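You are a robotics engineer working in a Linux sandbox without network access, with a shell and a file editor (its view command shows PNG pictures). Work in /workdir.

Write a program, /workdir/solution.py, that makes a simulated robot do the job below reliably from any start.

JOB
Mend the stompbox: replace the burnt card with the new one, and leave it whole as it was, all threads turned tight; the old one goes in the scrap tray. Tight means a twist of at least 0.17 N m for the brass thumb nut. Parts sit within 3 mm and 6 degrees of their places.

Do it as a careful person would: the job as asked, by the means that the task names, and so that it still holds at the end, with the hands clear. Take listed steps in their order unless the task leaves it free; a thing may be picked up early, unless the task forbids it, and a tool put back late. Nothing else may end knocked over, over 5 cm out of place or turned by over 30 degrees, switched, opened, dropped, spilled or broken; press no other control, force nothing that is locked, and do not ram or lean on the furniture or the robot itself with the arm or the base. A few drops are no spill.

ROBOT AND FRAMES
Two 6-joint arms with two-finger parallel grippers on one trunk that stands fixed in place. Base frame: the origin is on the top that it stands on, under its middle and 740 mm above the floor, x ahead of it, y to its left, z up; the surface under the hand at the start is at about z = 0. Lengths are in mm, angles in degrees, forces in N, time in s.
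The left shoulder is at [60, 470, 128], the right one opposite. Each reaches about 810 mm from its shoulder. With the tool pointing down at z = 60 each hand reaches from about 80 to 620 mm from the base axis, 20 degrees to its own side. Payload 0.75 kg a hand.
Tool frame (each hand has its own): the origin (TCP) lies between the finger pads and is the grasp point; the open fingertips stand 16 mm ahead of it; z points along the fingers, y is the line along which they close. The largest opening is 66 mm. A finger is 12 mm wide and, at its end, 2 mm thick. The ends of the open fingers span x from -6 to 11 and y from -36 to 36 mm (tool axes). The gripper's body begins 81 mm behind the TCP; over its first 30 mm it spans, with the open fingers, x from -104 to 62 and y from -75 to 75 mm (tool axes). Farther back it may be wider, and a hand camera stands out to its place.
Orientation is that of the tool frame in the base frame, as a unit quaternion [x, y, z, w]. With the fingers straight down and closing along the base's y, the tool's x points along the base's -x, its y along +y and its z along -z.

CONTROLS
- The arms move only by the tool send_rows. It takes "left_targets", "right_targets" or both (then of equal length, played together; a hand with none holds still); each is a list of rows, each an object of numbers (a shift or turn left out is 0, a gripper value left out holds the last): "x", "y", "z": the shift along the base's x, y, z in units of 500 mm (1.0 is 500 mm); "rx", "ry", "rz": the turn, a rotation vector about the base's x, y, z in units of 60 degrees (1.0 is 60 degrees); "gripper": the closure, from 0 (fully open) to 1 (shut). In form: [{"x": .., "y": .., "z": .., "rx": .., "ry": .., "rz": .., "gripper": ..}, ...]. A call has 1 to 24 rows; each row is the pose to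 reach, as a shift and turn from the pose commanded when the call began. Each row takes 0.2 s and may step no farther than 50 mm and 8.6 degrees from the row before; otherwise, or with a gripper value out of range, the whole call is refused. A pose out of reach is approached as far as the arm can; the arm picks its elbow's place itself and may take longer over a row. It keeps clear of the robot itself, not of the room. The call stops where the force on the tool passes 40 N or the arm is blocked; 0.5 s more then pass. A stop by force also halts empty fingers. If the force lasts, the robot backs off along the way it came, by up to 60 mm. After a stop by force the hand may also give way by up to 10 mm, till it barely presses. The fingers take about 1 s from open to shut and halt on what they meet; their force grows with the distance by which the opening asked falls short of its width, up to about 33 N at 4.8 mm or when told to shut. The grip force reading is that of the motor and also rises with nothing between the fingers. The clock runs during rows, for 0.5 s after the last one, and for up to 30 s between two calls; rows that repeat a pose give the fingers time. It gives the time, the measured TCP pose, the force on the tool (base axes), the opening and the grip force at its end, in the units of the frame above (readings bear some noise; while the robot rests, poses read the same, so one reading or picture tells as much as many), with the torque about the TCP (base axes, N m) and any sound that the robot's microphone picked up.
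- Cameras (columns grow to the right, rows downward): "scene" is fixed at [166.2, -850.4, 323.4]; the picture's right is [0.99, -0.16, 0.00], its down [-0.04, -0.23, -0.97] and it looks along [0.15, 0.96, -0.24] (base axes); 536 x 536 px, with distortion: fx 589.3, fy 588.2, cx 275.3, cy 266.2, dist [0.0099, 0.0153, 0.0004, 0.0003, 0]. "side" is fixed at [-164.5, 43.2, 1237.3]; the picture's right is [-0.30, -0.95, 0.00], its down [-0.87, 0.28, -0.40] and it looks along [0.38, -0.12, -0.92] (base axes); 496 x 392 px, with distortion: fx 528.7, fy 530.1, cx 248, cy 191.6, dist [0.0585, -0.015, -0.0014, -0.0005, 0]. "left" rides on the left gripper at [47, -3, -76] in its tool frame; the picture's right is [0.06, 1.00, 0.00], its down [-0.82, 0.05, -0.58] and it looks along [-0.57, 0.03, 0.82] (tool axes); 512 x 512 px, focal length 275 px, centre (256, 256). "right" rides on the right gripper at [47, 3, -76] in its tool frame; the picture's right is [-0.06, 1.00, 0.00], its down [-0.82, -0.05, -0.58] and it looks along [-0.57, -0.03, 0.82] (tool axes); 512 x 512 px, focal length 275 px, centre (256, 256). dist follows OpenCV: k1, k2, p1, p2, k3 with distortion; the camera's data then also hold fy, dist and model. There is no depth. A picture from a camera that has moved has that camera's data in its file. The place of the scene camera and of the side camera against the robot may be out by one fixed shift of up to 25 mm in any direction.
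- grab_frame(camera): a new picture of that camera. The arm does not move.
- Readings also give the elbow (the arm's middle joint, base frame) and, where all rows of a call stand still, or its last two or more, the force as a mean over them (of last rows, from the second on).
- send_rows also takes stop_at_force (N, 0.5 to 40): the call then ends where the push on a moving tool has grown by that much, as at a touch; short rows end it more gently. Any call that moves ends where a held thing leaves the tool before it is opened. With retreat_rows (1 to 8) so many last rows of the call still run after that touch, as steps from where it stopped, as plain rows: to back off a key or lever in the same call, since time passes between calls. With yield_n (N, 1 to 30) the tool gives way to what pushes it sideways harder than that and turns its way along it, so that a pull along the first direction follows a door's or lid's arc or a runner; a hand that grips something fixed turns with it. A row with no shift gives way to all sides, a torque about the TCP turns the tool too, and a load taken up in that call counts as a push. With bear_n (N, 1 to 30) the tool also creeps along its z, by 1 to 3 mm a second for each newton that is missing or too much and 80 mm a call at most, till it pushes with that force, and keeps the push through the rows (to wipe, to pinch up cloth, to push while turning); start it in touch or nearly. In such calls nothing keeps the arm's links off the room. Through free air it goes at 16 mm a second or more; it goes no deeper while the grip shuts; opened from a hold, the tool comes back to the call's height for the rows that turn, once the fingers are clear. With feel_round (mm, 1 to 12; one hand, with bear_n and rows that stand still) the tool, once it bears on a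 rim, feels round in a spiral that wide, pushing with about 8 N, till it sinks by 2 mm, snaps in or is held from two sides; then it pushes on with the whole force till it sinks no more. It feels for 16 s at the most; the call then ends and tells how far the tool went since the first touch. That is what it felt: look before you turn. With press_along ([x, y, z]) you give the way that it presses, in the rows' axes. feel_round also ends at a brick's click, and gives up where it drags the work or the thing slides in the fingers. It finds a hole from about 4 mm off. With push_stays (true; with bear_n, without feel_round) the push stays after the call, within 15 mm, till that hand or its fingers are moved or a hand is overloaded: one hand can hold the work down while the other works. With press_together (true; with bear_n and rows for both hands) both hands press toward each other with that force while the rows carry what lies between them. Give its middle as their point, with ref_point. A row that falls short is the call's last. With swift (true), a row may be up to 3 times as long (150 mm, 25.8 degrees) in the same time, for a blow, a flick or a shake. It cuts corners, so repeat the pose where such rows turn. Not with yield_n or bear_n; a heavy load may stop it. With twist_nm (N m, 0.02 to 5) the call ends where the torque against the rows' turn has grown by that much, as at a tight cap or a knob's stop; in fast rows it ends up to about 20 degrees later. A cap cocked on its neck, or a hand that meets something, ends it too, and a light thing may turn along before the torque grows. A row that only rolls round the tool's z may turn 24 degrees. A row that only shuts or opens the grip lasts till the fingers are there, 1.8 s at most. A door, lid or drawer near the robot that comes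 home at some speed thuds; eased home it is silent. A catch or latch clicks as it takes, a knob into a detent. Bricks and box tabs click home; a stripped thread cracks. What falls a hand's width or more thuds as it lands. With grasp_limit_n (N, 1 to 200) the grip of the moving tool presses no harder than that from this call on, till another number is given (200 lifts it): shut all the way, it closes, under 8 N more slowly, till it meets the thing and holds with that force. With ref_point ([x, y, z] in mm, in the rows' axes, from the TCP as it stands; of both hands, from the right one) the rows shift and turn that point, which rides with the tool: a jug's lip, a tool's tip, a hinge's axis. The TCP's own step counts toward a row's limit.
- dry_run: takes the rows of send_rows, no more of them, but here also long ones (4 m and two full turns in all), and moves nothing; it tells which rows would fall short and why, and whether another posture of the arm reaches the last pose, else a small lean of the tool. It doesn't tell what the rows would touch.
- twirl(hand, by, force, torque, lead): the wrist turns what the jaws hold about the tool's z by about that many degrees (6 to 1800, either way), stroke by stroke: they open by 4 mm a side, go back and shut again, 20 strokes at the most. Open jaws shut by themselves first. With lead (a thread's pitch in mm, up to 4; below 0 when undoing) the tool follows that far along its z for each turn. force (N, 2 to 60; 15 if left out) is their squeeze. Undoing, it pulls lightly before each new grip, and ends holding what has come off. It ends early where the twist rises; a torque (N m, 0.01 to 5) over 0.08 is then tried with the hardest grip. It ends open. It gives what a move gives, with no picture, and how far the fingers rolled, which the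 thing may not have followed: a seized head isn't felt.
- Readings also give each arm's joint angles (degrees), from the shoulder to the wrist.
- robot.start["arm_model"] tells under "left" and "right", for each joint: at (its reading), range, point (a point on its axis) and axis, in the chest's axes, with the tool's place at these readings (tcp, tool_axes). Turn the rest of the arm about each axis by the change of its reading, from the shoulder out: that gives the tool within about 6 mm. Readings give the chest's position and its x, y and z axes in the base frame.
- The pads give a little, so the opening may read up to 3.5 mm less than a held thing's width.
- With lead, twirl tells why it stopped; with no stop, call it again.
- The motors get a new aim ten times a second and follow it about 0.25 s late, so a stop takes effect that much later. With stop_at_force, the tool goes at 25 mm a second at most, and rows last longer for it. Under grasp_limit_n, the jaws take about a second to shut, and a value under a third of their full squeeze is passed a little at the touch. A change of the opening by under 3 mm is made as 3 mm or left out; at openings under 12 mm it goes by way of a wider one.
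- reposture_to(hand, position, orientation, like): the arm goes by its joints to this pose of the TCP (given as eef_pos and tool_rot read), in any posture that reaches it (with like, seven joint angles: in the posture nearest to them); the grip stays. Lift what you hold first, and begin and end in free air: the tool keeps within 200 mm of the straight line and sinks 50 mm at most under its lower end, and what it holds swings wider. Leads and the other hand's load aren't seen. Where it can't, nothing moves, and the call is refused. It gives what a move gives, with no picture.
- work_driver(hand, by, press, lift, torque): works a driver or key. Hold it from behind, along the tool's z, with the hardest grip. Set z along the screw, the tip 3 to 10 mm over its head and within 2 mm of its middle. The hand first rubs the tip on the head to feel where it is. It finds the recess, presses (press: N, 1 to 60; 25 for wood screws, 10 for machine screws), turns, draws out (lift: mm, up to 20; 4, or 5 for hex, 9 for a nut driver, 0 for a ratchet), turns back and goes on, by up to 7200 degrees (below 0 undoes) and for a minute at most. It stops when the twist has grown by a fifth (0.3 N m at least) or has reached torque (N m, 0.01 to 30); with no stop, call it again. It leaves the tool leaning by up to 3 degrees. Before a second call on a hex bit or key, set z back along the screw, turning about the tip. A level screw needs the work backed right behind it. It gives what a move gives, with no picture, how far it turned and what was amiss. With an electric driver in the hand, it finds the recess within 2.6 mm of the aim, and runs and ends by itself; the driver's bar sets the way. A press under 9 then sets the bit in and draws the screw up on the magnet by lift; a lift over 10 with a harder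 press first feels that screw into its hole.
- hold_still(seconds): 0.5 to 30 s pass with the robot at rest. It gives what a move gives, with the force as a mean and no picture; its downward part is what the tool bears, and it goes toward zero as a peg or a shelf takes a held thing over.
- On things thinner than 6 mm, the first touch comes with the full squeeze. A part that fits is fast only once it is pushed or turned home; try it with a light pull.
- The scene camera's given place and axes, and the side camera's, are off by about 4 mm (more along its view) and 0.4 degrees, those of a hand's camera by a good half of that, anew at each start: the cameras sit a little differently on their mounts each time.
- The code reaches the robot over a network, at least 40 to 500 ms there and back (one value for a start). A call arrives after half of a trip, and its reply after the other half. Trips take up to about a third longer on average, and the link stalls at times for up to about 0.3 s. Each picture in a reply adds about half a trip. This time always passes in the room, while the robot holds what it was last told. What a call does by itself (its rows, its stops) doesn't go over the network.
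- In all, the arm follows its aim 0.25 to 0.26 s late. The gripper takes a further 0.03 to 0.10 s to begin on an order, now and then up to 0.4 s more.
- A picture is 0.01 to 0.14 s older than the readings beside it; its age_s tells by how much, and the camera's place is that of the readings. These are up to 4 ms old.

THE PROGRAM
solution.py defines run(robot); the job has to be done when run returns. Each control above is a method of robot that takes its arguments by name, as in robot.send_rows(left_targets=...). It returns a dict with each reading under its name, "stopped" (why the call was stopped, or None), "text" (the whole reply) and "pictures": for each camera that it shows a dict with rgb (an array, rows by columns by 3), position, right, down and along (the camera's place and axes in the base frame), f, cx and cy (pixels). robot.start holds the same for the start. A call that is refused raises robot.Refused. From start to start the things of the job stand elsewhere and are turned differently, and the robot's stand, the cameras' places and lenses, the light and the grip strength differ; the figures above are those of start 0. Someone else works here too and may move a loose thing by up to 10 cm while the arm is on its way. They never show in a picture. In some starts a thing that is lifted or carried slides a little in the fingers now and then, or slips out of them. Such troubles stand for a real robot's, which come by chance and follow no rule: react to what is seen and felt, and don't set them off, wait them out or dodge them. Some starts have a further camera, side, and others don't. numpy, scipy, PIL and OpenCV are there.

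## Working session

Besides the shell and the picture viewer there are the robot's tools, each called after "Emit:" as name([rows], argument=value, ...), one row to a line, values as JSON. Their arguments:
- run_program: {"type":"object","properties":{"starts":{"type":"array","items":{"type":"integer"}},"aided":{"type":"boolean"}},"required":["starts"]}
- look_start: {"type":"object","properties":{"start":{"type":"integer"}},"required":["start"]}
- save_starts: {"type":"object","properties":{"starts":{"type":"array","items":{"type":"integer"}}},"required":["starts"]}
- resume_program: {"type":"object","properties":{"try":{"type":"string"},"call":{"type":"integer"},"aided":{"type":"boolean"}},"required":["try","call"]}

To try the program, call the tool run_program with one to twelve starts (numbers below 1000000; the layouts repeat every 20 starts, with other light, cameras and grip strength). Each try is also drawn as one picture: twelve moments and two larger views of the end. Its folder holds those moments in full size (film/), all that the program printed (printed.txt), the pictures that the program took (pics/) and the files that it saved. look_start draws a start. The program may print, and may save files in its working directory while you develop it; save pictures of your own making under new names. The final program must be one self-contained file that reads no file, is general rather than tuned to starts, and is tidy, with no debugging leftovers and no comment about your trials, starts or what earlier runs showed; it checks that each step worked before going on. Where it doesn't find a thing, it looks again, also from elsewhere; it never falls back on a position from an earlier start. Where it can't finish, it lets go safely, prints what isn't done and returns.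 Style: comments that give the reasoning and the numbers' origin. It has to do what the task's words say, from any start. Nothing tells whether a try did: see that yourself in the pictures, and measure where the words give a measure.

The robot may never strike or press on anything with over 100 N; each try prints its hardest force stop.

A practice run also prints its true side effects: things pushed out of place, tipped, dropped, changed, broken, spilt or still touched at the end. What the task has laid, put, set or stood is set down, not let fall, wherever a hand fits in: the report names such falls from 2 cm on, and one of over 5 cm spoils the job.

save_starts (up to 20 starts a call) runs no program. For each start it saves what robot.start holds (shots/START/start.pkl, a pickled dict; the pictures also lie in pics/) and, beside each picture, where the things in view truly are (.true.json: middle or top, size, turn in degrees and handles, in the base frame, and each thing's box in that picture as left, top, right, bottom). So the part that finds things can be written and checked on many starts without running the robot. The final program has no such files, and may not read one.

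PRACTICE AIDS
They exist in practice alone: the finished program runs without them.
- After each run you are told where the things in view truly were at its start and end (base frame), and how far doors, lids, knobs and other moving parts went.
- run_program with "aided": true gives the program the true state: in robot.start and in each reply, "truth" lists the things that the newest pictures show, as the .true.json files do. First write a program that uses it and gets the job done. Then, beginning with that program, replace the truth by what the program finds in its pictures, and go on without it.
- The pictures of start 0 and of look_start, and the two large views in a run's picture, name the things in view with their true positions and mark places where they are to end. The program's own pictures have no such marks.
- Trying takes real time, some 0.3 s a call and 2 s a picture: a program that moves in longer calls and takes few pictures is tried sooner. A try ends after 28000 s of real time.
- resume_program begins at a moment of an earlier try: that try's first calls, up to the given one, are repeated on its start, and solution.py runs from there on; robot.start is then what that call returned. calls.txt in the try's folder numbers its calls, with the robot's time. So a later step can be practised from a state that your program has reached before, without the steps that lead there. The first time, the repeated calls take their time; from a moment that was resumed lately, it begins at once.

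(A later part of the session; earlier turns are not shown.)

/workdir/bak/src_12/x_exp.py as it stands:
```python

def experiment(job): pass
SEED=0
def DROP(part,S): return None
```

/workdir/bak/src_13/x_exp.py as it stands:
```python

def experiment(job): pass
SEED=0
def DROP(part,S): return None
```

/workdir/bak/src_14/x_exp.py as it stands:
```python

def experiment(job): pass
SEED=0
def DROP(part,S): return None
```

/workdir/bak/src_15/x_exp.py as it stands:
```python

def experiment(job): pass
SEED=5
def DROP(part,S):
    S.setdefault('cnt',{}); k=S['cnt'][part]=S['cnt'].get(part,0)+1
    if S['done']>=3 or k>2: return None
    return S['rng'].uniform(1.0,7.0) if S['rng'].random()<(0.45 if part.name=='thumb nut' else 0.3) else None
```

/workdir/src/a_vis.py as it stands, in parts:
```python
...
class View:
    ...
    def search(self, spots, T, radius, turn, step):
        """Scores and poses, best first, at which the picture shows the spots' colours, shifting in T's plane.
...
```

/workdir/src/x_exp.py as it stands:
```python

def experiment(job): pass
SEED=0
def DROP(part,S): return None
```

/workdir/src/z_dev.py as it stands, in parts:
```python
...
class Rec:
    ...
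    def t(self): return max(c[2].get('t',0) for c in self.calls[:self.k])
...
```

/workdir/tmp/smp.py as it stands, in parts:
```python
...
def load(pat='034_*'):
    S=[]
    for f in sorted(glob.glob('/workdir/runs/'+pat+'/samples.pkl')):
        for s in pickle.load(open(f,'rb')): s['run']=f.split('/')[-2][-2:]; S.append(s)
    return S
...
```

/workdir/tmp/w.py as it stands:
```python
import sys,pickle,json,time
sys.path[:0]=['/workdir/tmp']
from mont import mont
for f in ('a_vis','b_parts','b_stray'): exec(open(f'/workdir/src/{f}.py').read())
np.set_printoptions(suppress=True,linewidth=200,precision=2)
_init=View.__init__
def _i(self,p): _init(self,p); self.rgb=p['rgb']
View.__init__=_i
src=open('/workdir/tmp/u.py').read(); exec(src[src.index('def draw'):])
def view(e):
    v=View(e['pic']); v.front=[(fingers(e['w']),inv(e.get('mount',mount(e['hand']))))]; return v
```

View /workdir/runs/063_start240/film.png

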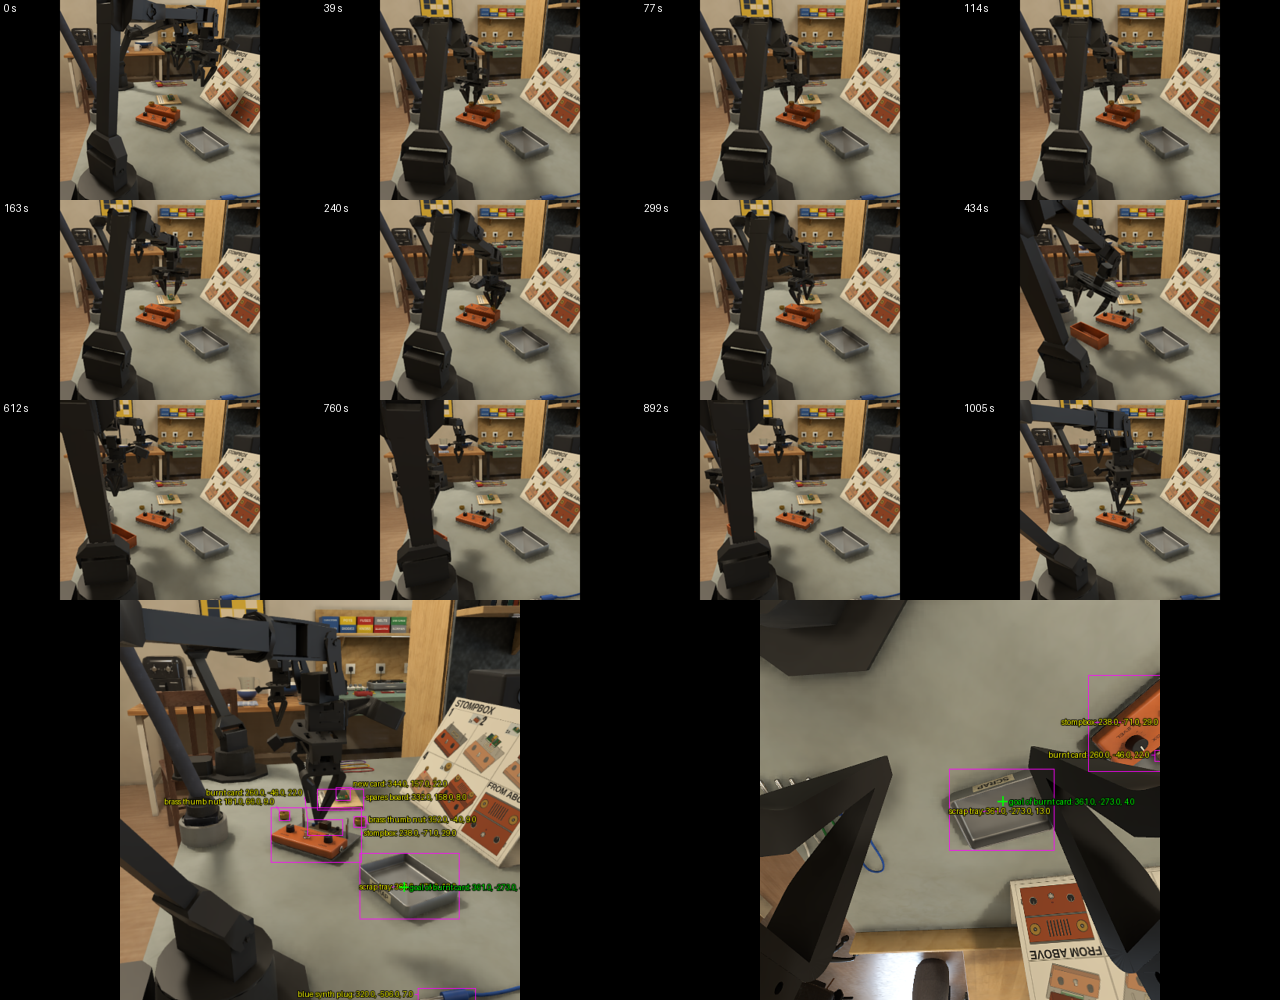

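```bash
cd /workdir && python - <<'EOF'
import pickle,numpy as np
from scipy.spatial.transform import Rotation as R
np.set_printoptions(suppress=True,linewidth=200,precision=1)
C=pickle.load(open('runs/063_start240/calls.pkl','rb'))
def show(ks):
    for k in ks:
        n,a,r=C[k]; tr=[t for t in r.get('truth',[]) if 'cover' in t['name']]
        s=' cover %s yaw %s tilt %s'%(tr[0].get('centre'),tr[0].get('yaw'),tr[0].get('tilt')) if tr else ''
        if 'right_eef_pos' in r:
            M=R.from_quat(r['right_tool_rot']).as_matrix()
            print(k,n[:4],np.array(r['right_eef_pos']),'z',M[:,2].round(2).tolist(),'f',np.array(r['right_ft_force']),'w',r['right_grip_width'],s)
        else: print(k,n,s)
show([166,167,168,169,170,171,*range(181,193)]); print(); show(range(225,241)); print(); show(range(379,392)); print(np.array(C[185-1][2]['right_joint angles']))
EOF
sed -n '/^39[0-9] /,$p' runs/063_start240/log.txt | grep -v "lower" | sed 's/np.float64//g; s/np.int64//g' | cut -c1-330 | tail -12; cat tmp/vs.py | head -30
```

```text
166 send [259.  -38.6  60.4] z [0.04, 0.01, -1.0] f [ 4.2  8.2 -1.9] w 51.4  cover [261.0, -46.0, 40.0] yaw -42.0 tilt 0
167 send [258.3 -40.  107.7] z [0.04, 0.0, -1.0] f [ 0.  -0.5 -3.7] w 51.4  cover [259.0, -47.0, 87.0] yaw -42.0 tilt 1
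168 send [258.6 -39.2 120. ] z [0.04, 0.0, -1.0] f [ 2.8  5.3 -1.6] w 51.4  cover [260.0, -46.0, 99.0] yaw -42.0 tilt 1
169 send [217.8 -80.6 119.4] z [0.04, 0.0, -1.0] f [-1.1  0.4 -3.2] w 51.4  cover [218.0, -87.0, 99.0] yaw -42.0 tilt 1
170 send [217.7 -82.2 108.5] z [0.04, -0.0, -1.0] f [-0.5 -2.8 -2.6] w 51.4  cover [218.0, -89.0, 88.0] yaw -42.0 tilt 1
171 send [ 163.5 -130.   110.5] z [0.04, 0.02, -1.0] f [ 0.4 -1.6 -0.5] w 0.0  cover [114.0, -193.0, 19.0] yaw -50.0 tilt 180
181 grab_frame  cover [114.0, -193.0, 19.0] yaw -50.0 tilt 180
182 send [ 118.8 -204.6  126. ] z [-0.38, 0.24, -0.89] f [-0.7  1.1  3.1] w 66.1  cover [114.0, -193.0, 19.0] yaw -50.0 tilt 180
183 send [ 140.2 -214.2   97.7] z [-0.48, 0.58, -0.66] f [1.7 1.5 0.8] w 66.1  cover [114.0, -193.0, 19.0] yaw -50.0 tilt 180
184 send [ 139.5 -214.4   51. ] z [-0.48, 0.59, -0.65] f [ 0.2 -0.5  3.2] w 66.1  cover [114.0, -193.0, 19.0] yaw -50.0 tilt 180
185 grab_frame  cover [114.0, -193.0, 19.0] yaw -50.0 tilt 180
186 send [ 139.  -208.4   45.3] z [-0.47, 0.61, -0.64] f [ 4.2 -5.2 27.6] w 65.5  cover [110.0, -191.0, 19.0] yaw -50.0 tilt 180
187 send [ 138.6 -208.5   45.3] z [-0.47, 0.61, -0.64] f [ 6.8 -4.8 28.7] w 65.5  cover [110.0, -191.0, 19.0] yaw -50.0 tilt 179
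188 send [ 138.8 -208.2   45.2] z [-0.47, 0.61, -0.64] f [ 7.4 -6.2 25.9] w 65.5  cover [110.0, -191.0, 19.0] yaw -50.0 tilt 180
189 send [ 138.5 -208.2   45.2] z [-0.47, 0.61, -0.64] f [ 7.  -5.3 28.6] w 65.5  cover [110.0, -191.0, 19.0] yaw -50.0 tilt 180
190 send [ 138.3 -208.4   45.3] z [-0.47, 0.61, -0.64] f [-1.7 -1.8  5.7] w 65.8  cover [110.0, -191.0, 19.0] yaw -50.0 tilt 179
191 send [ 138.4 -208.3   45.3] z [-0.47, 0.6, -0.64] f [-1.6 -1.5  5. ] w 65.8  cover [110.0, -191.0, 19.0] yaw -50.0 tilt 179
192 send [ 137.7 -210.6   94.8] z [-0.47, 0.59, -0.65] f [ 1.8  1.4 -2.7] w 66.1  cover [110.0, -192.0, 19.0] yaw -51.0 tilt 180

225 grab_frame  cover [104.0, -189.0, 19.0] yaw -52.0 tilt 180
226 send [ 129.2 -201.7   41.3] z [-0.47, 0.6, -0.65] f [ 5.6 -2.5  5.9] w 65.8  cover [100.0, -186.0, 19.0] yaw -52.0 tilt 180
227 send [ 128.  -201.6   41.3] z [-0.47, 0.6, -0.65] f [ 4.7 -3.2  7.3] w 65.8  cover [99.0, -186.0, 19.0] yaw -52.0 tilt 179
228 send [ 127.9 -201.5   41.3] z [-0.47, 0.6, -0.65] f [ 3.7 -2.9  7.7] w 65.8  cover [99.0, -186.0, 19.0] yaw -52.0 tilt 179
229 send [ 127.6 -201.4   41.4] z [-0.48, 0.6, -0.64] f [ 1.5 -2.2  6.8] w 65.8  cover [99.0, -186.0, 20.0] yaw -52.0 tilt 179
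230 send [ 118.3 -196.9   31.1] z [-0.48, 0.58, -0.65] f [-0.4 -1.7  0.7] w 65.8  cover [90.0, -189.0, 25.0] yaw -54.0 tilt 166
231 send [ 115.4 -189.6   27.9] z [-0.48, 0.6, -0.64] f [ 1.8 -3.6 11.2] w 65.8  cover [87.0, -187.0, 24.0] yaw -55.0 tilt 167
232 send [ 115.7 -188.9   27.9] z [-0.48, 0.6, -0.64] f [ 4.8 -1.7  8.8] w 65.8  cover [87.0, -187.0, 24.0] yaw -55.0 tilt 167
233 send [ 115.6 -188.8   27.9] z [-0.48, 0.6, -0.64] f [ 4.4 -1.1 10.4] w 65.8  cover [87.0, -186.0, 24.0] yaw -55.0 tilt 167
234 send [ 115.4 -188.8   27.9] z [-0.48, 0.6, -0.64] f [ 2.7 -1.3 12.3] w 65.5  cover [87.0, -186.0, 24.0] yaw -54.0 tilt 168
235 send [ 117.  -180.    26.6] z [-0.46, 0.63, -0.63] f [10.6 -8.  26.3] w 65.5  cover [83.0, -181.0, 20.0] yaw -54.0 tilt 178
236 send [ 116.5 -179.8   26.5] z [-0.47, 0.62, -0.63] f [ 7.3 -7.7 28.3] w 65.5  cover [83.0, -181.0, 20.0] yaw -54.0 tilt 178
237 send [ 116.4 -179.6   26.5] z [-0.47, 0.62, -0.63] f [ 6.5 -8.3 27.2] w 65.5  cover [82.0, -181.0, 20.0] yaw -54.0 tilt 178
238 send [ 115.9 -179.4   26.7] z [-0.47, 0.62, -0.63] f [ 5.8 -5.9 23.5] w 65.5  cover [82.0, -181.0, 20.0] yaw -53.0 tilt 178
239 send [ 115.6 -179.7   26.7] z [-0.47, 0.62, -0.63] f [-1.2  0.1  2.2] w 65.8  cover [81.0, -181.0, 20.0] yaw -53.0 tilt 178
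240 send [ 113.7 -179.    26.9] z [-0.47, 0.62, -0.63] f [-0.5 -0.6  3.5] w 4.2  cover [86.0, -175.0, 19.0] yaw -48.0 tilt 180

379 grab_frame  cover [18.0, -168.0, 19.0] yaw -58.0 tilt 180
380 send [  59.4 -242.3   34.3] z [-0.4, 0.64, -0.66] f [ 2.1 -0.4 -3.7] w 65.8 
381 send [  59.3 -241.2   34.9] z [-0.4, 0.64, -0.66] f [ 1.6 -0.1 -0.3] w 65.8 
382 send [  54.1 -234.3   27.1] z [-0.4, 0.64, -0.66] f [ 1.  -0.2 -2.5] w 65.8 
383 send [  49.8 -227.5   19.7] z [-0.4, 0.64, -0.66] f [ 3.1 -0.8 -4.3] w 65.8 
384 send [  47.  -221.4   16. ] z [-0.4, 0.64, -0.66] f [  4.5 -11.8  13.5] w 65.8 
385 send [  46.9 -221.3   16. ] z [-0.4, 0.65, -0.65] f [  4.7 -13.2  14.3] w 65.8 
386 send [  46.7 -220.3   15.8] z [-0.4, 0.65, -0.65] f [ 5.1 -8.8  8.4] w 65.8 
387 send [  46.8 -220.5   15.6] z [-0.4, 0.65, -0.65] f [ 2.9 -6.2  5.8] w 65.5 
388 send [  42.2 -220.9   15.5] z [-0.41, 0.64, -0.65] f [-1.  -3.1  4.1] w 51.8  cover [18.0, -166.0, 19.0] yaw -59.0 tilt 180
389 send [  42.3 -222.5   34.9] z [-0.41, 0.64, -0.65] f [ 0.4 -2.7  1. ] w 51.8  cover [16.0, -168.0, 39.0] yaw -59.0 tilt 180
390 grab_frame  cover [17.0, -167.0, 39.0] yaw -59.0 tilt 179
391 send [  42.1 -224.2   54. ] z [-0.41, 0.63, -0.65] f [-2.6 -2.1 -2.7] w 51.8  cover [14.0, -170.0, 58.0] yaw -58.0 tilt 179
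[  38.4   -1.     0.   146.6   63.3   57.8 -138.6]
390   #69 held cover 0.77 81 moved [-3.4  -0.02  2.08 -0.01  1.11  0.55] at [-53.98  -1.32  35.83] sd [0.32 1.45 2.67 0.39 2.13 1.21]
390 park tilt 128.19117718193274 50 left 78.19117927111799
390 free place cover [  60. -190.] 33 worth 825 in box [ -51.89 -211.03]
390 carry [(0, 54), ((2), 54), ((2), 66), ((6), 66), ((6), 78), ((9), 78), ((9), 90), ((11), 90), ((11), 102), ((14), 102), ((14), 114), ((17), 114), ((17), 126), ((20), 126), ((20), 138), ((23), 138), ((23), 150), ((27), 150), ((27), 162)] 39
411   #70 held cover 0.74 78 moved [-0.21  0.2   0.16 -0.36  0.53 -0.08] at [-54.18  -1.12  35.99] sd [0.25 0.89 1.21 0.25 0.97 0.74]
423 HEARD thud
424   #71 NOT FOUND cover 30 None
424 SETBACK the cover doesn't stand where it was set down
425 ===== end cpu 112 t=1005
from w import *
SH={'thumb nut':NUT_WHOLE,'cover':COVER,'new card':NEW_CARD,'burnt card':BURNT_CARD}
ims=[]; sz=int(sys.argv[3]) if len(sys.argv)>3 else 300
for run,ks in eval(sys.argv[1]):
    L=pickle.load(open('/workdir/runs/%s/log.pkl'%run,'rb'))
    for k in ks:
        e=L[k]; v=view(e); im=v.rgb[...,::-1].copy()
        for j,(n,T) in enumerate(e.get('stray',[])):
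            eye=inv(T)[:3,3]
            for s in SH[n]:
                fc=s.normals@eye>s.offsets; m=fc[s.faces[:,0]]|fc[s.faces[:,1]]
                if len(s.low)==20: m&=np.arange(60)<40
                for a,b in zip(s.starts[m],s.ends[m]):
                    p,q=[tuple(np.rint(np.clip(v.pixels(apply(T,x)),-3e3,3e3)*8).astype(int)) for x in (a,b)]; cv2.line(im,p,q,[(255,255,0),(0,255,0)][j%2],1,cv2.LINE_AA,3)
        im=cv2.resize(im,(sz,sz),interpolation=cv2.INTER_AREA); cv2.putText(im,'%d'%k,(3,15),0,0.5,(0,255,255),1); ims.append(im)
show(ims,int(sys.argv[2]))
```

```bash
cd /workdir/tmp && python vs.py "[('063_start240',[27,28,38,63])]" 4 400
```

```text
(no output)
```

View /workdir/tmp/v.png

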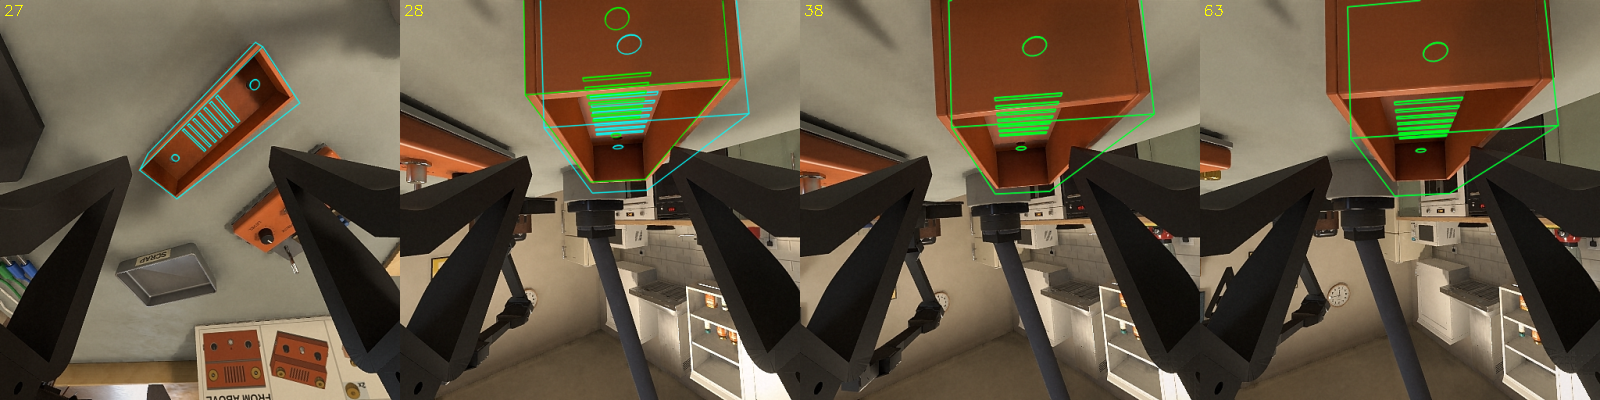

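```bash
cd /workdir && python - <<'EOF'
import glob,re
n=0;tot=0
for f in sorted(glob.glob('runs/0[3-6]*/log.txt')):
    L=open(f).read().split('\n'); name=None; out=[]
    for l in L:
        m=re.search(r'close (thumb nut|cover|new card|burnt card)',l)
        if m: name=m[1]
        if name in('cover','new card','burnt card'):
            m=re.search(r'any grip cost (\d+) ([\d.]+) tilt (\d+) against (\d+)',l)
            if m:
                tot+=1
                if int(m[4])>45: out.append('%s %s w%s t%s a%s'%(l.split()[0],name[:5],m[2],m[3],m[4]))
            m=re.search(r'park tilt ([\d.]+) (\d+) left ([\d.]+)',l)
            if m and float(m[1])>45: out.append('park %s left %.0f'%(m[2],float(m[3])))
    if out: print(f.split('/')[1],'; '.join(out[:8])[:230],'|',open(f.replace('log','printed')).read().strip().split('\n')[-1][:25])
print(tot)
import pickle,numpy as np
C=pickle.load(open('runs/063_start240/calls.pkl','rb'))
for k in range(409,425):
    n,a,r=C[k]; tr=[t for t in r.get('truth',[]) if 'cover' in t['name']]
    print(k,r.get('right_eef_pos'),r.get('right_grip_width'),tr and (tr[0]['centre'],tr[0]['yaw'],tr[0]['tilt']))
EOF
grep -h "SETBACK\|saw stompbox" runs/063_start238/log.txt | head -5 | cut -c1-160
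```

```text
036_start24 park 50 left 90; park 50 left 90 | Not done: take off the co
036_start25 park 45 left 55 | The stompbox is mended.
037_start26 park 50 left 103; park 45 left 55 | Not done: tighten the fir
040_start33 288 burnt w50.3 t5 a110; park 50 left 57 | The stompbox is mended.
052_start182 297 cover w52 t50 a130; park 50 left 79; park 50 left 79; park 50 left 79; 396 cover w52 t50 a120; park 50 left 70 | The stompbox is mended.
054_start189 324 cover w37 t7 a90; park 50 left 40 | The stompbox is mended.
063_start240 181 cover w52 t50 a130; 201 cover w52 t50 a130; 221 cover w52 t50 a130; 251 cover w52 t50 a130; 275 cover w52 t50 a130; 301 cover w52 t51 a130; 327 cover w52 t51 a130; 343 cover w52 t51 a130 | Not done: take off the co
47
409 [53.4, -192.2, 162.4] 51.8 ([41.0, -199.0, 103.0], 23.0, 77)
410 [53.3, -192.4, 161.9] 51.8 ([41.0, -199.0, 103.0], 24.0, 77)
411 None None ([41.0, -199.0, 103.0], 24.0, 77)
412 [52.7, -192.4, 150.0] 51.8 ([41.0, -199.0, 91.0], 25.0, 78)
413 [52.5, -192.0, 147.4] 51.8 ([41.0, -199.0, 88.0], 25.0, 78)
414 [52.3, -192.1, 144.8] 51.8 ([41.0, -199.0, 85.0], 24.0, 78)
415 [52.6, -191.8, 143.2] 51.8 ([41.0, -198.0, 84.0], 24.0, 78)
416 [52.2, -193.1, 140.4] 51.8 ([41.0, -200.0, 81.0], 25.0, 78)
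417 [52.5, -191.6, 137.9] 51.8 ([41.0, -198.0, 78.0], 24.0, 78)
418 [51.0, -192.5, 137.4] 51.8 ([40.0, -199.0, 78.0], 23.0, 78)
419 [50.9, -192.4, 137.3] 51.8 ([40.0, -199.0, 78.0], 23.0, 78)
420 [50.4, -192.5, 137.2] 51.8 ([40.0, -199.0, 78.0], 23.0, 79)
421 [50.4, -192.4, 137.2] 51.8 ([40.0, -199.0, 78.0], 23.0, 79)
422 [49.5, -192.2, 137.8] 65.8 ([-68.0, -254.0, 24.0], -148.0, 150)
423 [70.4, -178.1, 161.4] 65.8 ([-271.0, -202.0, -721.0], -117.0, 180)
424 None None ([-271.0, -202.0, -721.0], -117.0, 180)
5   #0 l saw stompbox 0.70 158 at [222.43  -3.12  24.12] 40.3 moved [ -57.57 -123.12   24.12   40.23] lean [0. 0.] spare 95
13   #4 r saw stompbox 0.97 334 at [228.75 -20.67   0.92] -144.1 moved [ -6.34 -21.87 -22.71 175.63] lean [0. 0.] spare 24
13 SETBACK the stompbox has been moved
16   #5 l saw stompbox 0.93 480 at [220.96  -7.08   0.49] -140.0 moved [  3.15 -10.01   0.08   4.02] lean [0.08 0.12] spare 39
18   #6 l saw stompbox 0.93 537 at [221.05  -6.69   0.64] -140.0 moved [-0.25  0.12  0.06  0.01] lean [0.07 0.27] spare 57
```

```bash
cd /workdir && ls && ls src bak && wc -l src/* && cat build.sh
```

```text
__pycache__
bak
build.sh
dev
pics
runs
shots
solution.py
src
start0
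tmp
bak:
solution_final_050.py
solution_final_062.py
src_01
src_02
src_03
src_04
src_05
src_06
src_07
src_08
src_09
src_10
src_11
src_12
src_13
src_14
src_15
x_exp_collect.py

src:
a_vis.py
b_parts.py
b_stray.py
c_arm.py
d_hand.py
e_job.py
e_mend.py
x_exp.py
z_dev.py
   366 src/a_vis.py
   262 src/b_parts.py
   144 src/b_stray.py
   199 src/c_arm.py
   255 src/d_hand.py
   374 src/e_job.py
   303 src/e_mend.py
     4 src/x_exp.py
    64 src/z_dev.py
  1971 total
#!/bin/bash
# build.sh final | build.sh dev [RUN CALL]
cd /workdir
if [ "$1" = final ]; then cat src/[a-e]_*.py | grep -v '#D$' > solution.py
else cat src/[a-e]_*.py src/x_exp.py src/z_dev.py > solution.py
  if [ -n "$2" ]; then echo "REPLAY=('$2',$3)" >> solution.py; else echo "REPLAY=()" >> solution.py; fi
fi
python -m py_compile solution.py && wc -l solution.py
```

```bash
cd /workdir && cat src/e_job.py
```

```text
# ---------------------------------------------------------------- finding, fetching and setting down

# The pads' middle in the tool's frame.
PADS = pose((4, 0, 9))


class Bench:
    """The two hands and the things on the bench, with all that doesn't depend on the order of the job."""

    def __init__(self, robot):
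        self.robot = robot
        self.hands = [Hand(robot, side) for side in ('left', 'right')]
        self.box = Vented('stompbox', BODY, dict(orange=70, brass=12, black=12, cream=8, burnt=12, table=45))
        self.cover = Vented('cover', COVER, dict(orange=70, black=12, table=45), period=180, grips=COVER_GRIPS)
        self.nuts = [Nut('thumb nut', NUT, dict(brass=30, table=30), period=0, whole=NUT_WHOLE, grips=NUT_GRIPS)
                     for _ in NUT_SEATS]
        self.burnt = Thing('burnt card', BURNT_CARD, dict(burnt=50, singed=10, blue=8, table=40), least=0.55,
                           grips=CARD_GRIPS)
        self.card = Thing('new card', NEW_CARD + BOARD, dict(green=35, wood=40, white=6, yellow=6, table=20),
                          whole=NEW_CARD, grips=CARD_GRIPS)
        self.board = Thing('spares board', BOARD, dict(wood=60, table=40))
        self.tray = Tray('scrap tray', TRAY, {}, period=180)
        self.seats = {self.burnt: SEAT, self.card: SEAT, self.cover: SEAT, **dict(zip(self.nuts, NUT_SEATS))}
        self.fitted = [self.burnt, self.cover, *self.nuts]
        self.back = 425.0
        self.rebuild()

    def rebuild(self):
        """Give the box the shape that it has now."""
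        cards = [part for part in self.fitted if part in (self.burnt, self.card)]
        shown = [part for part in self.fitted if part not in cards or self.cover not in self.fitted]
        inside = GAP if self.cover in shown else [] if cards else SOCKET
        shapes = [placed(NUT_TOP if part in self.nuts else part.shape, self.seats[part]) for part in shown]
        # Put back, the cover sits up to 1.3 mm off its place, so it alone is fitted; the body's edges would disagree.
        body = placed(BODY, np.eye(4), scope=0) if self.card in cards and self.cover in shown else BODY
        self.box.reshape(sum(shapes, body + inside))

    def obstacles(self, but):
        things = [self.box, self.board, self.tray, *self.seats]
        return [thing for thing in things
                if thing is not but and thing not in self.fitted and thing.pose is not None and not thing.astray]

    def relief(self, but, margin):
        return Relief(self.obstacles(but), self.box.pose[2, 3], self.back, margin)

    def nearest(self, T):
        return min(self.hands, key=lambda hand: norm(T[:2, 3] - hand.shoulder[:2]))

    def keeper(self, part):
        """The hand that will need the part next."""
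        return self.nearest(self.tray.pose if part is self.burnt else self.box.pose @ self.seats[part])

    def rest(self, hand):
        T = pose((200, 330 * hand.outward, 200)) @ DOWN
        if norm(between(hand.tool(), T)[:3]) > 20:
            hand.travel(T, opening=66)

    def use(self, hand):
        """Take the other hand out of the way."""
        for other in self.hands:
            if other is not hand:
                self.rest(other)
        return hand

    # ------------------------------------------------------------ finding

    def survey(self, thing, hands, height=0.0):
        """Search the bench from four places with each hand; each picture spans some 200 by 560 mm."""
        for hand in hands:
            self.use(hand)
            for x, y in ((260, 130), (170, 150), (350, 130), (260, 260)):
                T = pose((x, y * hand.outward, 250)) @ DOWN
                if norm(between(hand.tool(), T)) > 15:
                    hand.travel(T)
                thing.pose = pose((x + 20, 120 * hand.outward, height))
                view = hand.look()
                hand.calibrate(view)
                if hand.sight(thing, 230, view):
                    return
        thing.pose = None
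        raise Setback(f'the {thing.name} is nowhere in sight')

    def find_things(self):
        left, right = self.hands
        self.survey(self.box, [left, right])
        # The leaflet stands at the back of the bench, clear of the box, whose corners reach 98 mm from its middle.
        self.back = max(self.back, self.box.pose[0, 3] + 124)
        self.survey(self.card, [left, right], 9)
        self.board.pose = self.card.pose
        self.survey(self.tray, [right, left])

    def look_round(self, hand, thing):
        """Find a thing that isn't where it was from higher up, and tell whether it is in sight."""
        x, y = thing.pose[:2, 3]
        for ahead in (0, -90, 90):
            hand.travel(pose((np.clip(x + ahead, 190, 400), y, 230)) @ DOWN)
            if hand.sight(thing, 150):
                return True
        return False

    def approach(self, hand, thing, goal, opening=None):
        """Bring the held part (or the tool) over the goal, a pose in the thing's frame, and sight the thing.

        From 130 mm up all of it shows. If it has been moved, the step has to be planned anew.
        """
        planned, loose = thing.pose, thing in self.seats
        for _ in range(3):
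            above = thing.pose @ goal @ inv(hand.grip)
            hand.travel(raised(above, 130 - above[2, 3]), opening)
            if not (hand.sight(thing, 45) or not loose and self.look_round(hand, thing)):
                break
            if norm(between(planned, thing.pose)[[0, 1, 5]]) > 45:
                thing.astray = loose
                raise Setback(f'the {thing.name} has been moved')
            if norm(hand.offset(thing, goal)[[0, 1, 5]]) < 30 and hand.tool()[2, 3] < 150:
                return
        thing.astray = loose
        raise Setback(f"the {thing.name} can't be made out where it was")

    def reach_for(self, hand, thing, goal, opening):
        """Come down on the goal in stages, looking at each; the last one leaves 5 mm and more round the fingers."""
        self.approach(hand, thing, goal, opening)
        hand.align(thing, raised(goal, 42), 3.0)
        hand.align(thing, raised(goal, 18), 1.5)
        hand.go(thing.pose @ goal, within=1.0, step=8)

    # ------------------------------------------------------------ planning

    def plan_grip(self, tools, poses):
        """The hand, and the one of these tool poses on a part, that best reach the part at all its poses."""
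        def cost(option):
            hand, (rank, tool) = option
            wanted = [hand.reading(raised(T @ tool, up)) for T in poses for up in (0, 70)]
            spare, roll = min(map(hand.spare, wanted)), max(abs(hand.roll_at(T)) for T in wanted)
            return rank + 2 * max(0, 22 - spare) - 0.01 * spare + 0.02 * roll + 3 * max(0, roll - 150)

        best = min(((hand, option) for hand in self.hands for option in tools), key=cost)
        say('grip', best[0].side, best[1][0], 'cost %.0f' % cost(best))  #D
        return self.use(best[0]), best[1][1]

    def across(self, part):
        """Tool poses for the part's usual grip. Tipping the tool about its closing line gains up to 100 mm of reach."""
        return [(abs(pitch), pose(part.grips[0][0], turn=(0, pitch, 0)) @ pose(yaw=yaw) @ DOWN @ inv(PADS))
                for pitch in range(-30, 31, 3) for yaw in (0, 180)]

    def on_nut(self, height):
        """Tool poses along a nut's axis, best with the camera over the box's body, which shows the most edges."""
        return [(abs(yaw - 90) / 10, pose((0, 0, height), yaw) @ DOWN) for yaw in (90, 60, 120)]

    def free_place(self, hand, part, near):
        """A place on the bench for the part, tilted as near is and close to it, with 45 mm of room all round."""
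        x, y = np.meshgrid(np.arange(60, 520, 10), np.arange(-400, 400, 10))
        places = np.c_[x.ravel(), y.ravel(), 0 * x.ravel()]
        # The gripper's body needs 195 mm from the trunk, and an arm works from 195 to 555 mm from its shoulder.
        reach, later = (norm(places[:, :2] - other.shoulder[:2], axis=1) for other in (hand, self.keeper(part)))
        usable = np.min([norm(places, axis=1) - 150, reach - 150, 600 - reach], axis=0)
        cost = norm(places - near[:3, 3], axis=1) + (2 if part.period else 6) * np.maximum(later - 555, 0)
        # Close to the leaflet a part is hard to tell from its drawings, should it have to be searched for.
        cost += 1.5 * np.maximum(places[:, 0] - self.back + 85, 0)
        relief, choices = self.relief(part, 9), []
        for turn in range(-180, 180, 30):
            T = pose(yaw=turn) @ pose(-near[:3, 3]) @ near
            points = places[:, None] + apply(T, part.bounds)
            # The leads lie beyond y = 405.
            room = np.min([thing.gaps(points) for thing in self.obstacles(part)]
                          + [self.back + 10 - points[..., 0], 430 - np.abs(points[..., 1])], axis=(0, 2))
            worth = 20 * np.minimum(np.minimum(room, usable), 45) - cost - 0.5 * abs(turn)
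            T = raised(T, -points[0, :, 2].min())
            if hand.part:
                # The hand also has to back off by 35 mm.
                body = np.vstack([hand_points(66)[::3] - (0, 0, back) for back in (0, 35)])
                body = apply(raised(T, relief.floor) @ inv(hand.grip), body)
                worth += 20 * np.minimum(relief.room(places[:, None] + body) + 5, 0)
            choices += [(worth[k], pose(places[k]) @ T) for k in np.argsort(-worth)[:40:4]]
        for worth, place in sorted(choices, key=lambda choice: -choice[0]):
            if not hand.part or hand.can(hand.reading(hand.reachable(place @ inv(hand.grip), 9))):
                say('free place', part.name, place[:2, 3], '%.0f' % yaw_of(place), 'worth %.0f' % worth, 'in box', apply(inv(self.box.pose), place[:3, 3])[:2])  #D
                return place
        raise Setback(f'there is no room for the {part.name}')

    # ------------------------------------------------------------ carrying

    def carry(self, hand, goal):
        """Take the held part to the goal, 22 to 34 mm over whatever lies beneath, so that it can't fall far."""
        tools = [hand.tool(hand.forward(joints)[0])
                 for joints in hand.path(hand.reading(hand.reachable(goal @ inv(hand.grip))), 10)]
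        # Two hands may disagree on a thing's place by 20 mm.
        relief = self.relief(hand.part, 20)
        points = np.vstack([apply(hand.grip, hand.part.bounds), hand_points(hand.width)])
        heights = np.array([T[2, 3] + 22 - relief.headroom(apply(T, points)) for T in tools])
        heights = maximum_filter1d(heights[-1] + 12 * np.ceil((heights - heights[-1] - 3) / 12), 3, mode='nearest')
        last = len(tools) - 1
        corners = [(0, heights[0])]
        for k in np.flatnonzero(np.diff(heights)):
            corners += [(k + (heights[k] > heights[k + 1]), height) for height in heights[k:k + 2]]
        say('carry', [(k, int(h)) for k, h in corners], last)  #D
        for k, height in corners + [(last, heights[last])]:
            T = raised(tools[k], height - tools[k][2, 3])
            if norm(between(hand.tool(), T)) > 8:
                hand.go(T, step=20)
        hand.go(goal @ inv(hand.grip), step=10)

    def set_down(self, hand, place):
        """Stand the held part at the place. The readings' height is out by up to 10 mm, so feel for the top."""
        part = hand.part
        self.carry(hand, raised(place, 25))
        hand.look()
        hand.go(raised(place, 13) @ inv(hand.grip), within=2.0, step=8)
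        if not hand.lower(28):
            raise Setback(f'the {part.name} met nothing to stand on')
        hand.relax()
        hand.release(min(hand.width + 16, 66))
        part.pose, part.astray = levelled(part.pose), True
        part.reshape(NUT if part in self.nuts else part.whole)
        hand.go(hand.tool() @ pose((0, 0, -35)), step=10)
        if not hand.sight(part):
            raise Setback(f"the {part.name} doesn't stand where it was set down")
        part.astray = False

    def park(self, hand):
        """Set the held part down close by, as upright as the gripper's room over the bench allows."""
        now, tool = hand.tool() @ hand.grip, hand.tool() @ inv(DOWN)
        turn = righting(turned(tool, righting(now)))
        for tilt in (50, 45, 40, 30, 20, 0):
            near = turned(turned(now, righting(now)), turn * max(0, 1 - tilt / (norm(turn) + 1e-9)))
            body = apply(near @ inv(hand.grip), hand_points(hand.width))
            if body[:, 2].min() > apply(near, hand.part.bounds)[:, 2].min() - 1:
                break
        say('park tilt', norm(turn), tilt, 'left', norm(righting(near)))  #D
        self.set_down(hand, self.free_place(hand, hand.part, near))

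    def take(self, hand, part, width):
        hand.hold(part, width)
        if part.shape is not part.whole and part is self.card:
            self.board.pose = part.pose
        part.astray = False
        part.reshape(NUT_TOP if part in self.nuts else part.whole)
        hand.go(raised(hand.tool(), 20), step=5)

    def pick(self, hand, part, tool):
        width = part.grips[0][2]
        part.astray = True
        self.reach_for(hand, part, tool, min(width + 16, 66))
        self.take(hand, part, width)

    # ------------------------------------------------------------ a part that has fallen or been moved

    def scan(self, hand, part, T):
        """Look from this pose, and measure anew the other things that show well."""
        hand.travel(T, 66)
        view = hand.look()
        free = view.clear()
        for thing in self.obstacles(part):
            seen = apply(hand.in_view(thing), thing.bounds)
            x, y = np.clip(view.pixels(seen), 0, view.size - 1).astype(int).T
            if free[y, x].mean() > 0.7 and norm(seen.mean(axis=0)) < 330:
                hand.sight(thing, 30, view)
        view.pose = hand.tool() @ hand.mount
        return view

    def close_views(self, hand, part, middle):
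        """Pictures from three sides, 25 degrees from the vertical; the trunk may be in the way of one."""
        views = []
        for yaw in (70, -70, 0):
            with suppress(Setback):
                T = pose(middle + (0, 0, 50 + max(40, part.size)), yaw) @ pose((-25, 0, 0)) @ DOWN
                views.append(self.scan(hand, part, T))
        return views

    def find_stray(self, part, stray):
        """Search round where the part was lost, and look closely at what is like it. Gives the hand that found it."""
        x, y = part.pose[:2, 3]
        for ahead, aside in ((0, 0), (-70, 60), (70, -60), (-70, -60), (70, 60), (0, 170), (0, -170), (0, 0)):
            spot = np.array([min(x + ahead, self.back), np.clip(y + aside, -350, 350), 0])
            hand = self.use(self.nearest(pose(spot)))
            above = np.r_[min(spot[0], self.back - 30), spot[1], 0]
            view = self.scan(hand, part, raised(pose(above * max(1, 190 / norm(above))), 200) @ DOWN)
            T, vote = stray.locate([view], self.relief(part, 3), spot, 130)
            say('  #%d coarse' % (len(LOG) - 1), part.name, '%.2f' % vote, apply(T, stray.middle), 'tilt %.0f' % norm(righting(T))); strayed(part, view, T)  #D
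            # A card gets a vote of 0.1 to 0.4, but so may a shadow: only its edges prove it. A nut gets 0.35 and more.
            hand = self.nearest(T)
            if vote < 0.05 or norm(T[:2, 3] - hand.shoulder[:2]) < 150:
                continue
            views = self.close_views(self.use(hand), part, apply(T, stray.middle))
            if views:
                T, vote = stray.locate(views, self.relief(part, 3), apply(T, stray.middle), 30, 20000)
                exact = part.resolve(views, T, self.obstacles(part))
                say('  #%d close' % (len(LOG) - 1), part.name, '%.2f' % vote, apply(T, stray.middle), 'tilt %.0f' % norm(righting(T)), exact is not None and part.dbg); strayed(part, views[-1], T)  #D
                if vote > 0.25 if part in self.nuts else exact is not None:
                    T = T if exact is None else exact
                    # The cover looks the same from both ends; it is taken to have turned the shorter way.
                    part.pose = T @ pose(yaw=180 * (part is self.cover and T[:3, 0] @ part.pose[:3, 0] < 0))
                    return hand
        raise Setback(f'the {part.name} is nowhere in sight')

    def any_grip(self, hand, part):
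        """The grip on a part that lies anyhow which keeps clearest and rights it best.

        Gives the tool's pose on the part, the width there, and the turn of up to 25 degrees that the
        squeeze is to give the part, in case that no grip square to it can be reached.
        """
        relief, options = self.relief(part, 3), []
        for rank, (point, closing, width) in enumerate(part.grips):
            frame = pose(point)
            frame[:3, :3] = np.roll(np.linalg.svd([closing])[2], 1, axis=0).T
            frame[:3, 0] = np.cross(frame[:3, 1], frame[:3, 2])
            points = np.vstack([hand_points(width + 5), hand_points(min(width + 14, 66))])
            up = part.pose[2, :3]
            slope, axis = np.degrees(np.arcsin(np.clip(up @ closing, -0.42, 0.42))), np.cross(up, closing)
            for pitch, yaw, short, eased in product(range(0, 360, 10), (0, 180), (0, 4), {0, slope * (abs(slope) > 8)}):
                tool = frame @ pose(turn=(0, pitch, 0)) @ pose((0, 0, -short), yaw) @ inv(PADS)
                squeeze = pose(point, turn=eased * axis / (norm(axis) + 1e-9)) @ pose(np.negative(point))
                T = part.pose @ squeeze @ tool
                tilt, against = (np.degrees(np.arccos(np.clip(-M[2, 2], -1, 1))) for M in (T, tool))
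                if tilt > 51 or any(np.any(np.all(apply(tool, points) @ solid.normals.T < solid.offsets + 1.3, axis=1))
                                    for solid in part.whole):
                    continue
                clear = min(relief.room(apply(T, points - (0, 0, back))) for back in (0, 15, 30, 45))
                cost = 2 * max(0, against - 45) + 0.4 * (tilt + against) + 8 * max(0, 4 - clear) + 2 * abs(eased)
                cost += 3 * rank * bool(part.period) + 0.03 * abs(hand.roll_at(T)) + 8 * short
                options += [(cost, T, tool, width, squeeze)] * bool(clear > -6)
        for cost, T, tool, width, squeeze in sorted(options, key=lambda option: option[0]):
            if all(hand.can(hand.reading(T @ pose((0, 0, -back)))) for back in (0, 45)):
                say('any grip cost %.0f' % cost, width, 'tilt %.0f against %.0f squeeze %.0f' % (norm(righting(T @ DOWN)), norm(righting(tool @ DOWN)), norm(between(np.eye(4), squeeze)[3:])))  #D
                return tool, width, squeeze
        raise Setback(f"the fingers can't get at the {part.name}")

    def in_tray(self, part):
        return self.tray.gaps(apply(part.pose, part.bounds)).max() < 0

    def rescue(self, part):
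        """Find the part, and see that it stands upright on the bench, in the clear and within reach."""
        part.reshape(NUT if part in self.nuts else part.whole)
        stray = Stray(part.whole)
        hand = self.find_stray(part, stray)
        room = min(thing.gaps(apply(part.pose, part.bounds)).min() for thing in self.obstacles(part))
        reach = norm(part.pose[:2, 3] - self.keeper(part).shoulder[:2])
        say('  stray at', part.pose[:3, 3], 'tilt %.0f room %.0f reach %.0f' % (norm(righting(part.pose)), room, reach)); rep(hand, '  truth', (part.name, 'brass ' + part.name))  #D
        if part in self.nuts and self.cover in self.fitted and part.pose[2, 2] > 0.9 and (
                norm(between(self.box.pose @ self.seats[part], part.pose)[:3]) < 14):
            # It is on its stud, maybe by some turns of the thread, so it counts as fitted and is taken off again.
            self.fitted.append(part)
            self.rebuild()
            part.astray = False
            return
        if part is self.burnt and self.in_tray(part) or (
                norm(righting(part.pose)) < 6 and room > 25 and 195 < reach < 570 and hand.sight(part)):
            part.astray = False
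            return
        tool, width, squeeze = self.any_grip(hand, part)
        # Tilting the tool shifts it by up to 15 mm against its readings, so the part is measured again from close by.
        top = max(64, apply(part.pose, part.bounds)[:, 2].max() + 20)
        hand.travel(part.pose @ squeeze @ tool @ pose((0, 0, -45)), min(width + 14, 66), top)
        view = hand.look()
        view.pose = hand.tool() @ hand.mount
        T, vote = stray.follow(view, self.relief(part, 3), part.pose)
        say('  #%d follow' % (len(LOG) - 1), '%.2f' % vote, between(part.pose, T)[:3]); strayed(part, view, T)  #D
        exact = part.sharpen([view], [T, part.pose], self.obstacles(part))
        say('   exact', exact is not None and (between(part.pose, exact), part.dbg)); strayed(part, view, T if exact is None else exact)  #D
        if exact is None and vote < 0.08:
            raise Setback(f"the {part.name} isn't where it was seen")
        # The hand's own shadow can pass for a dark part, though not for brass, so colours may shift it only so far.
        T = T if norm(between(part.pose, T)[:3]) < (25 if part in self.nuts else 12) else part.pose
        part.pose = (T if exact is None else exact) @ squeeze
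        for back in (33, 22, 11):
            hand.go(part.pose @ tool @ pose((0, 0, -back)), within=1.5, step=6)
        # If the fingertips meet what the part lies on, they are deep enough.
        with suppress(Setback):
            hand.go(part.pose @ tool, within=1.5, step=6)
        self.take(hand, part, width)
        hand.look()
        self.park(hand)
```

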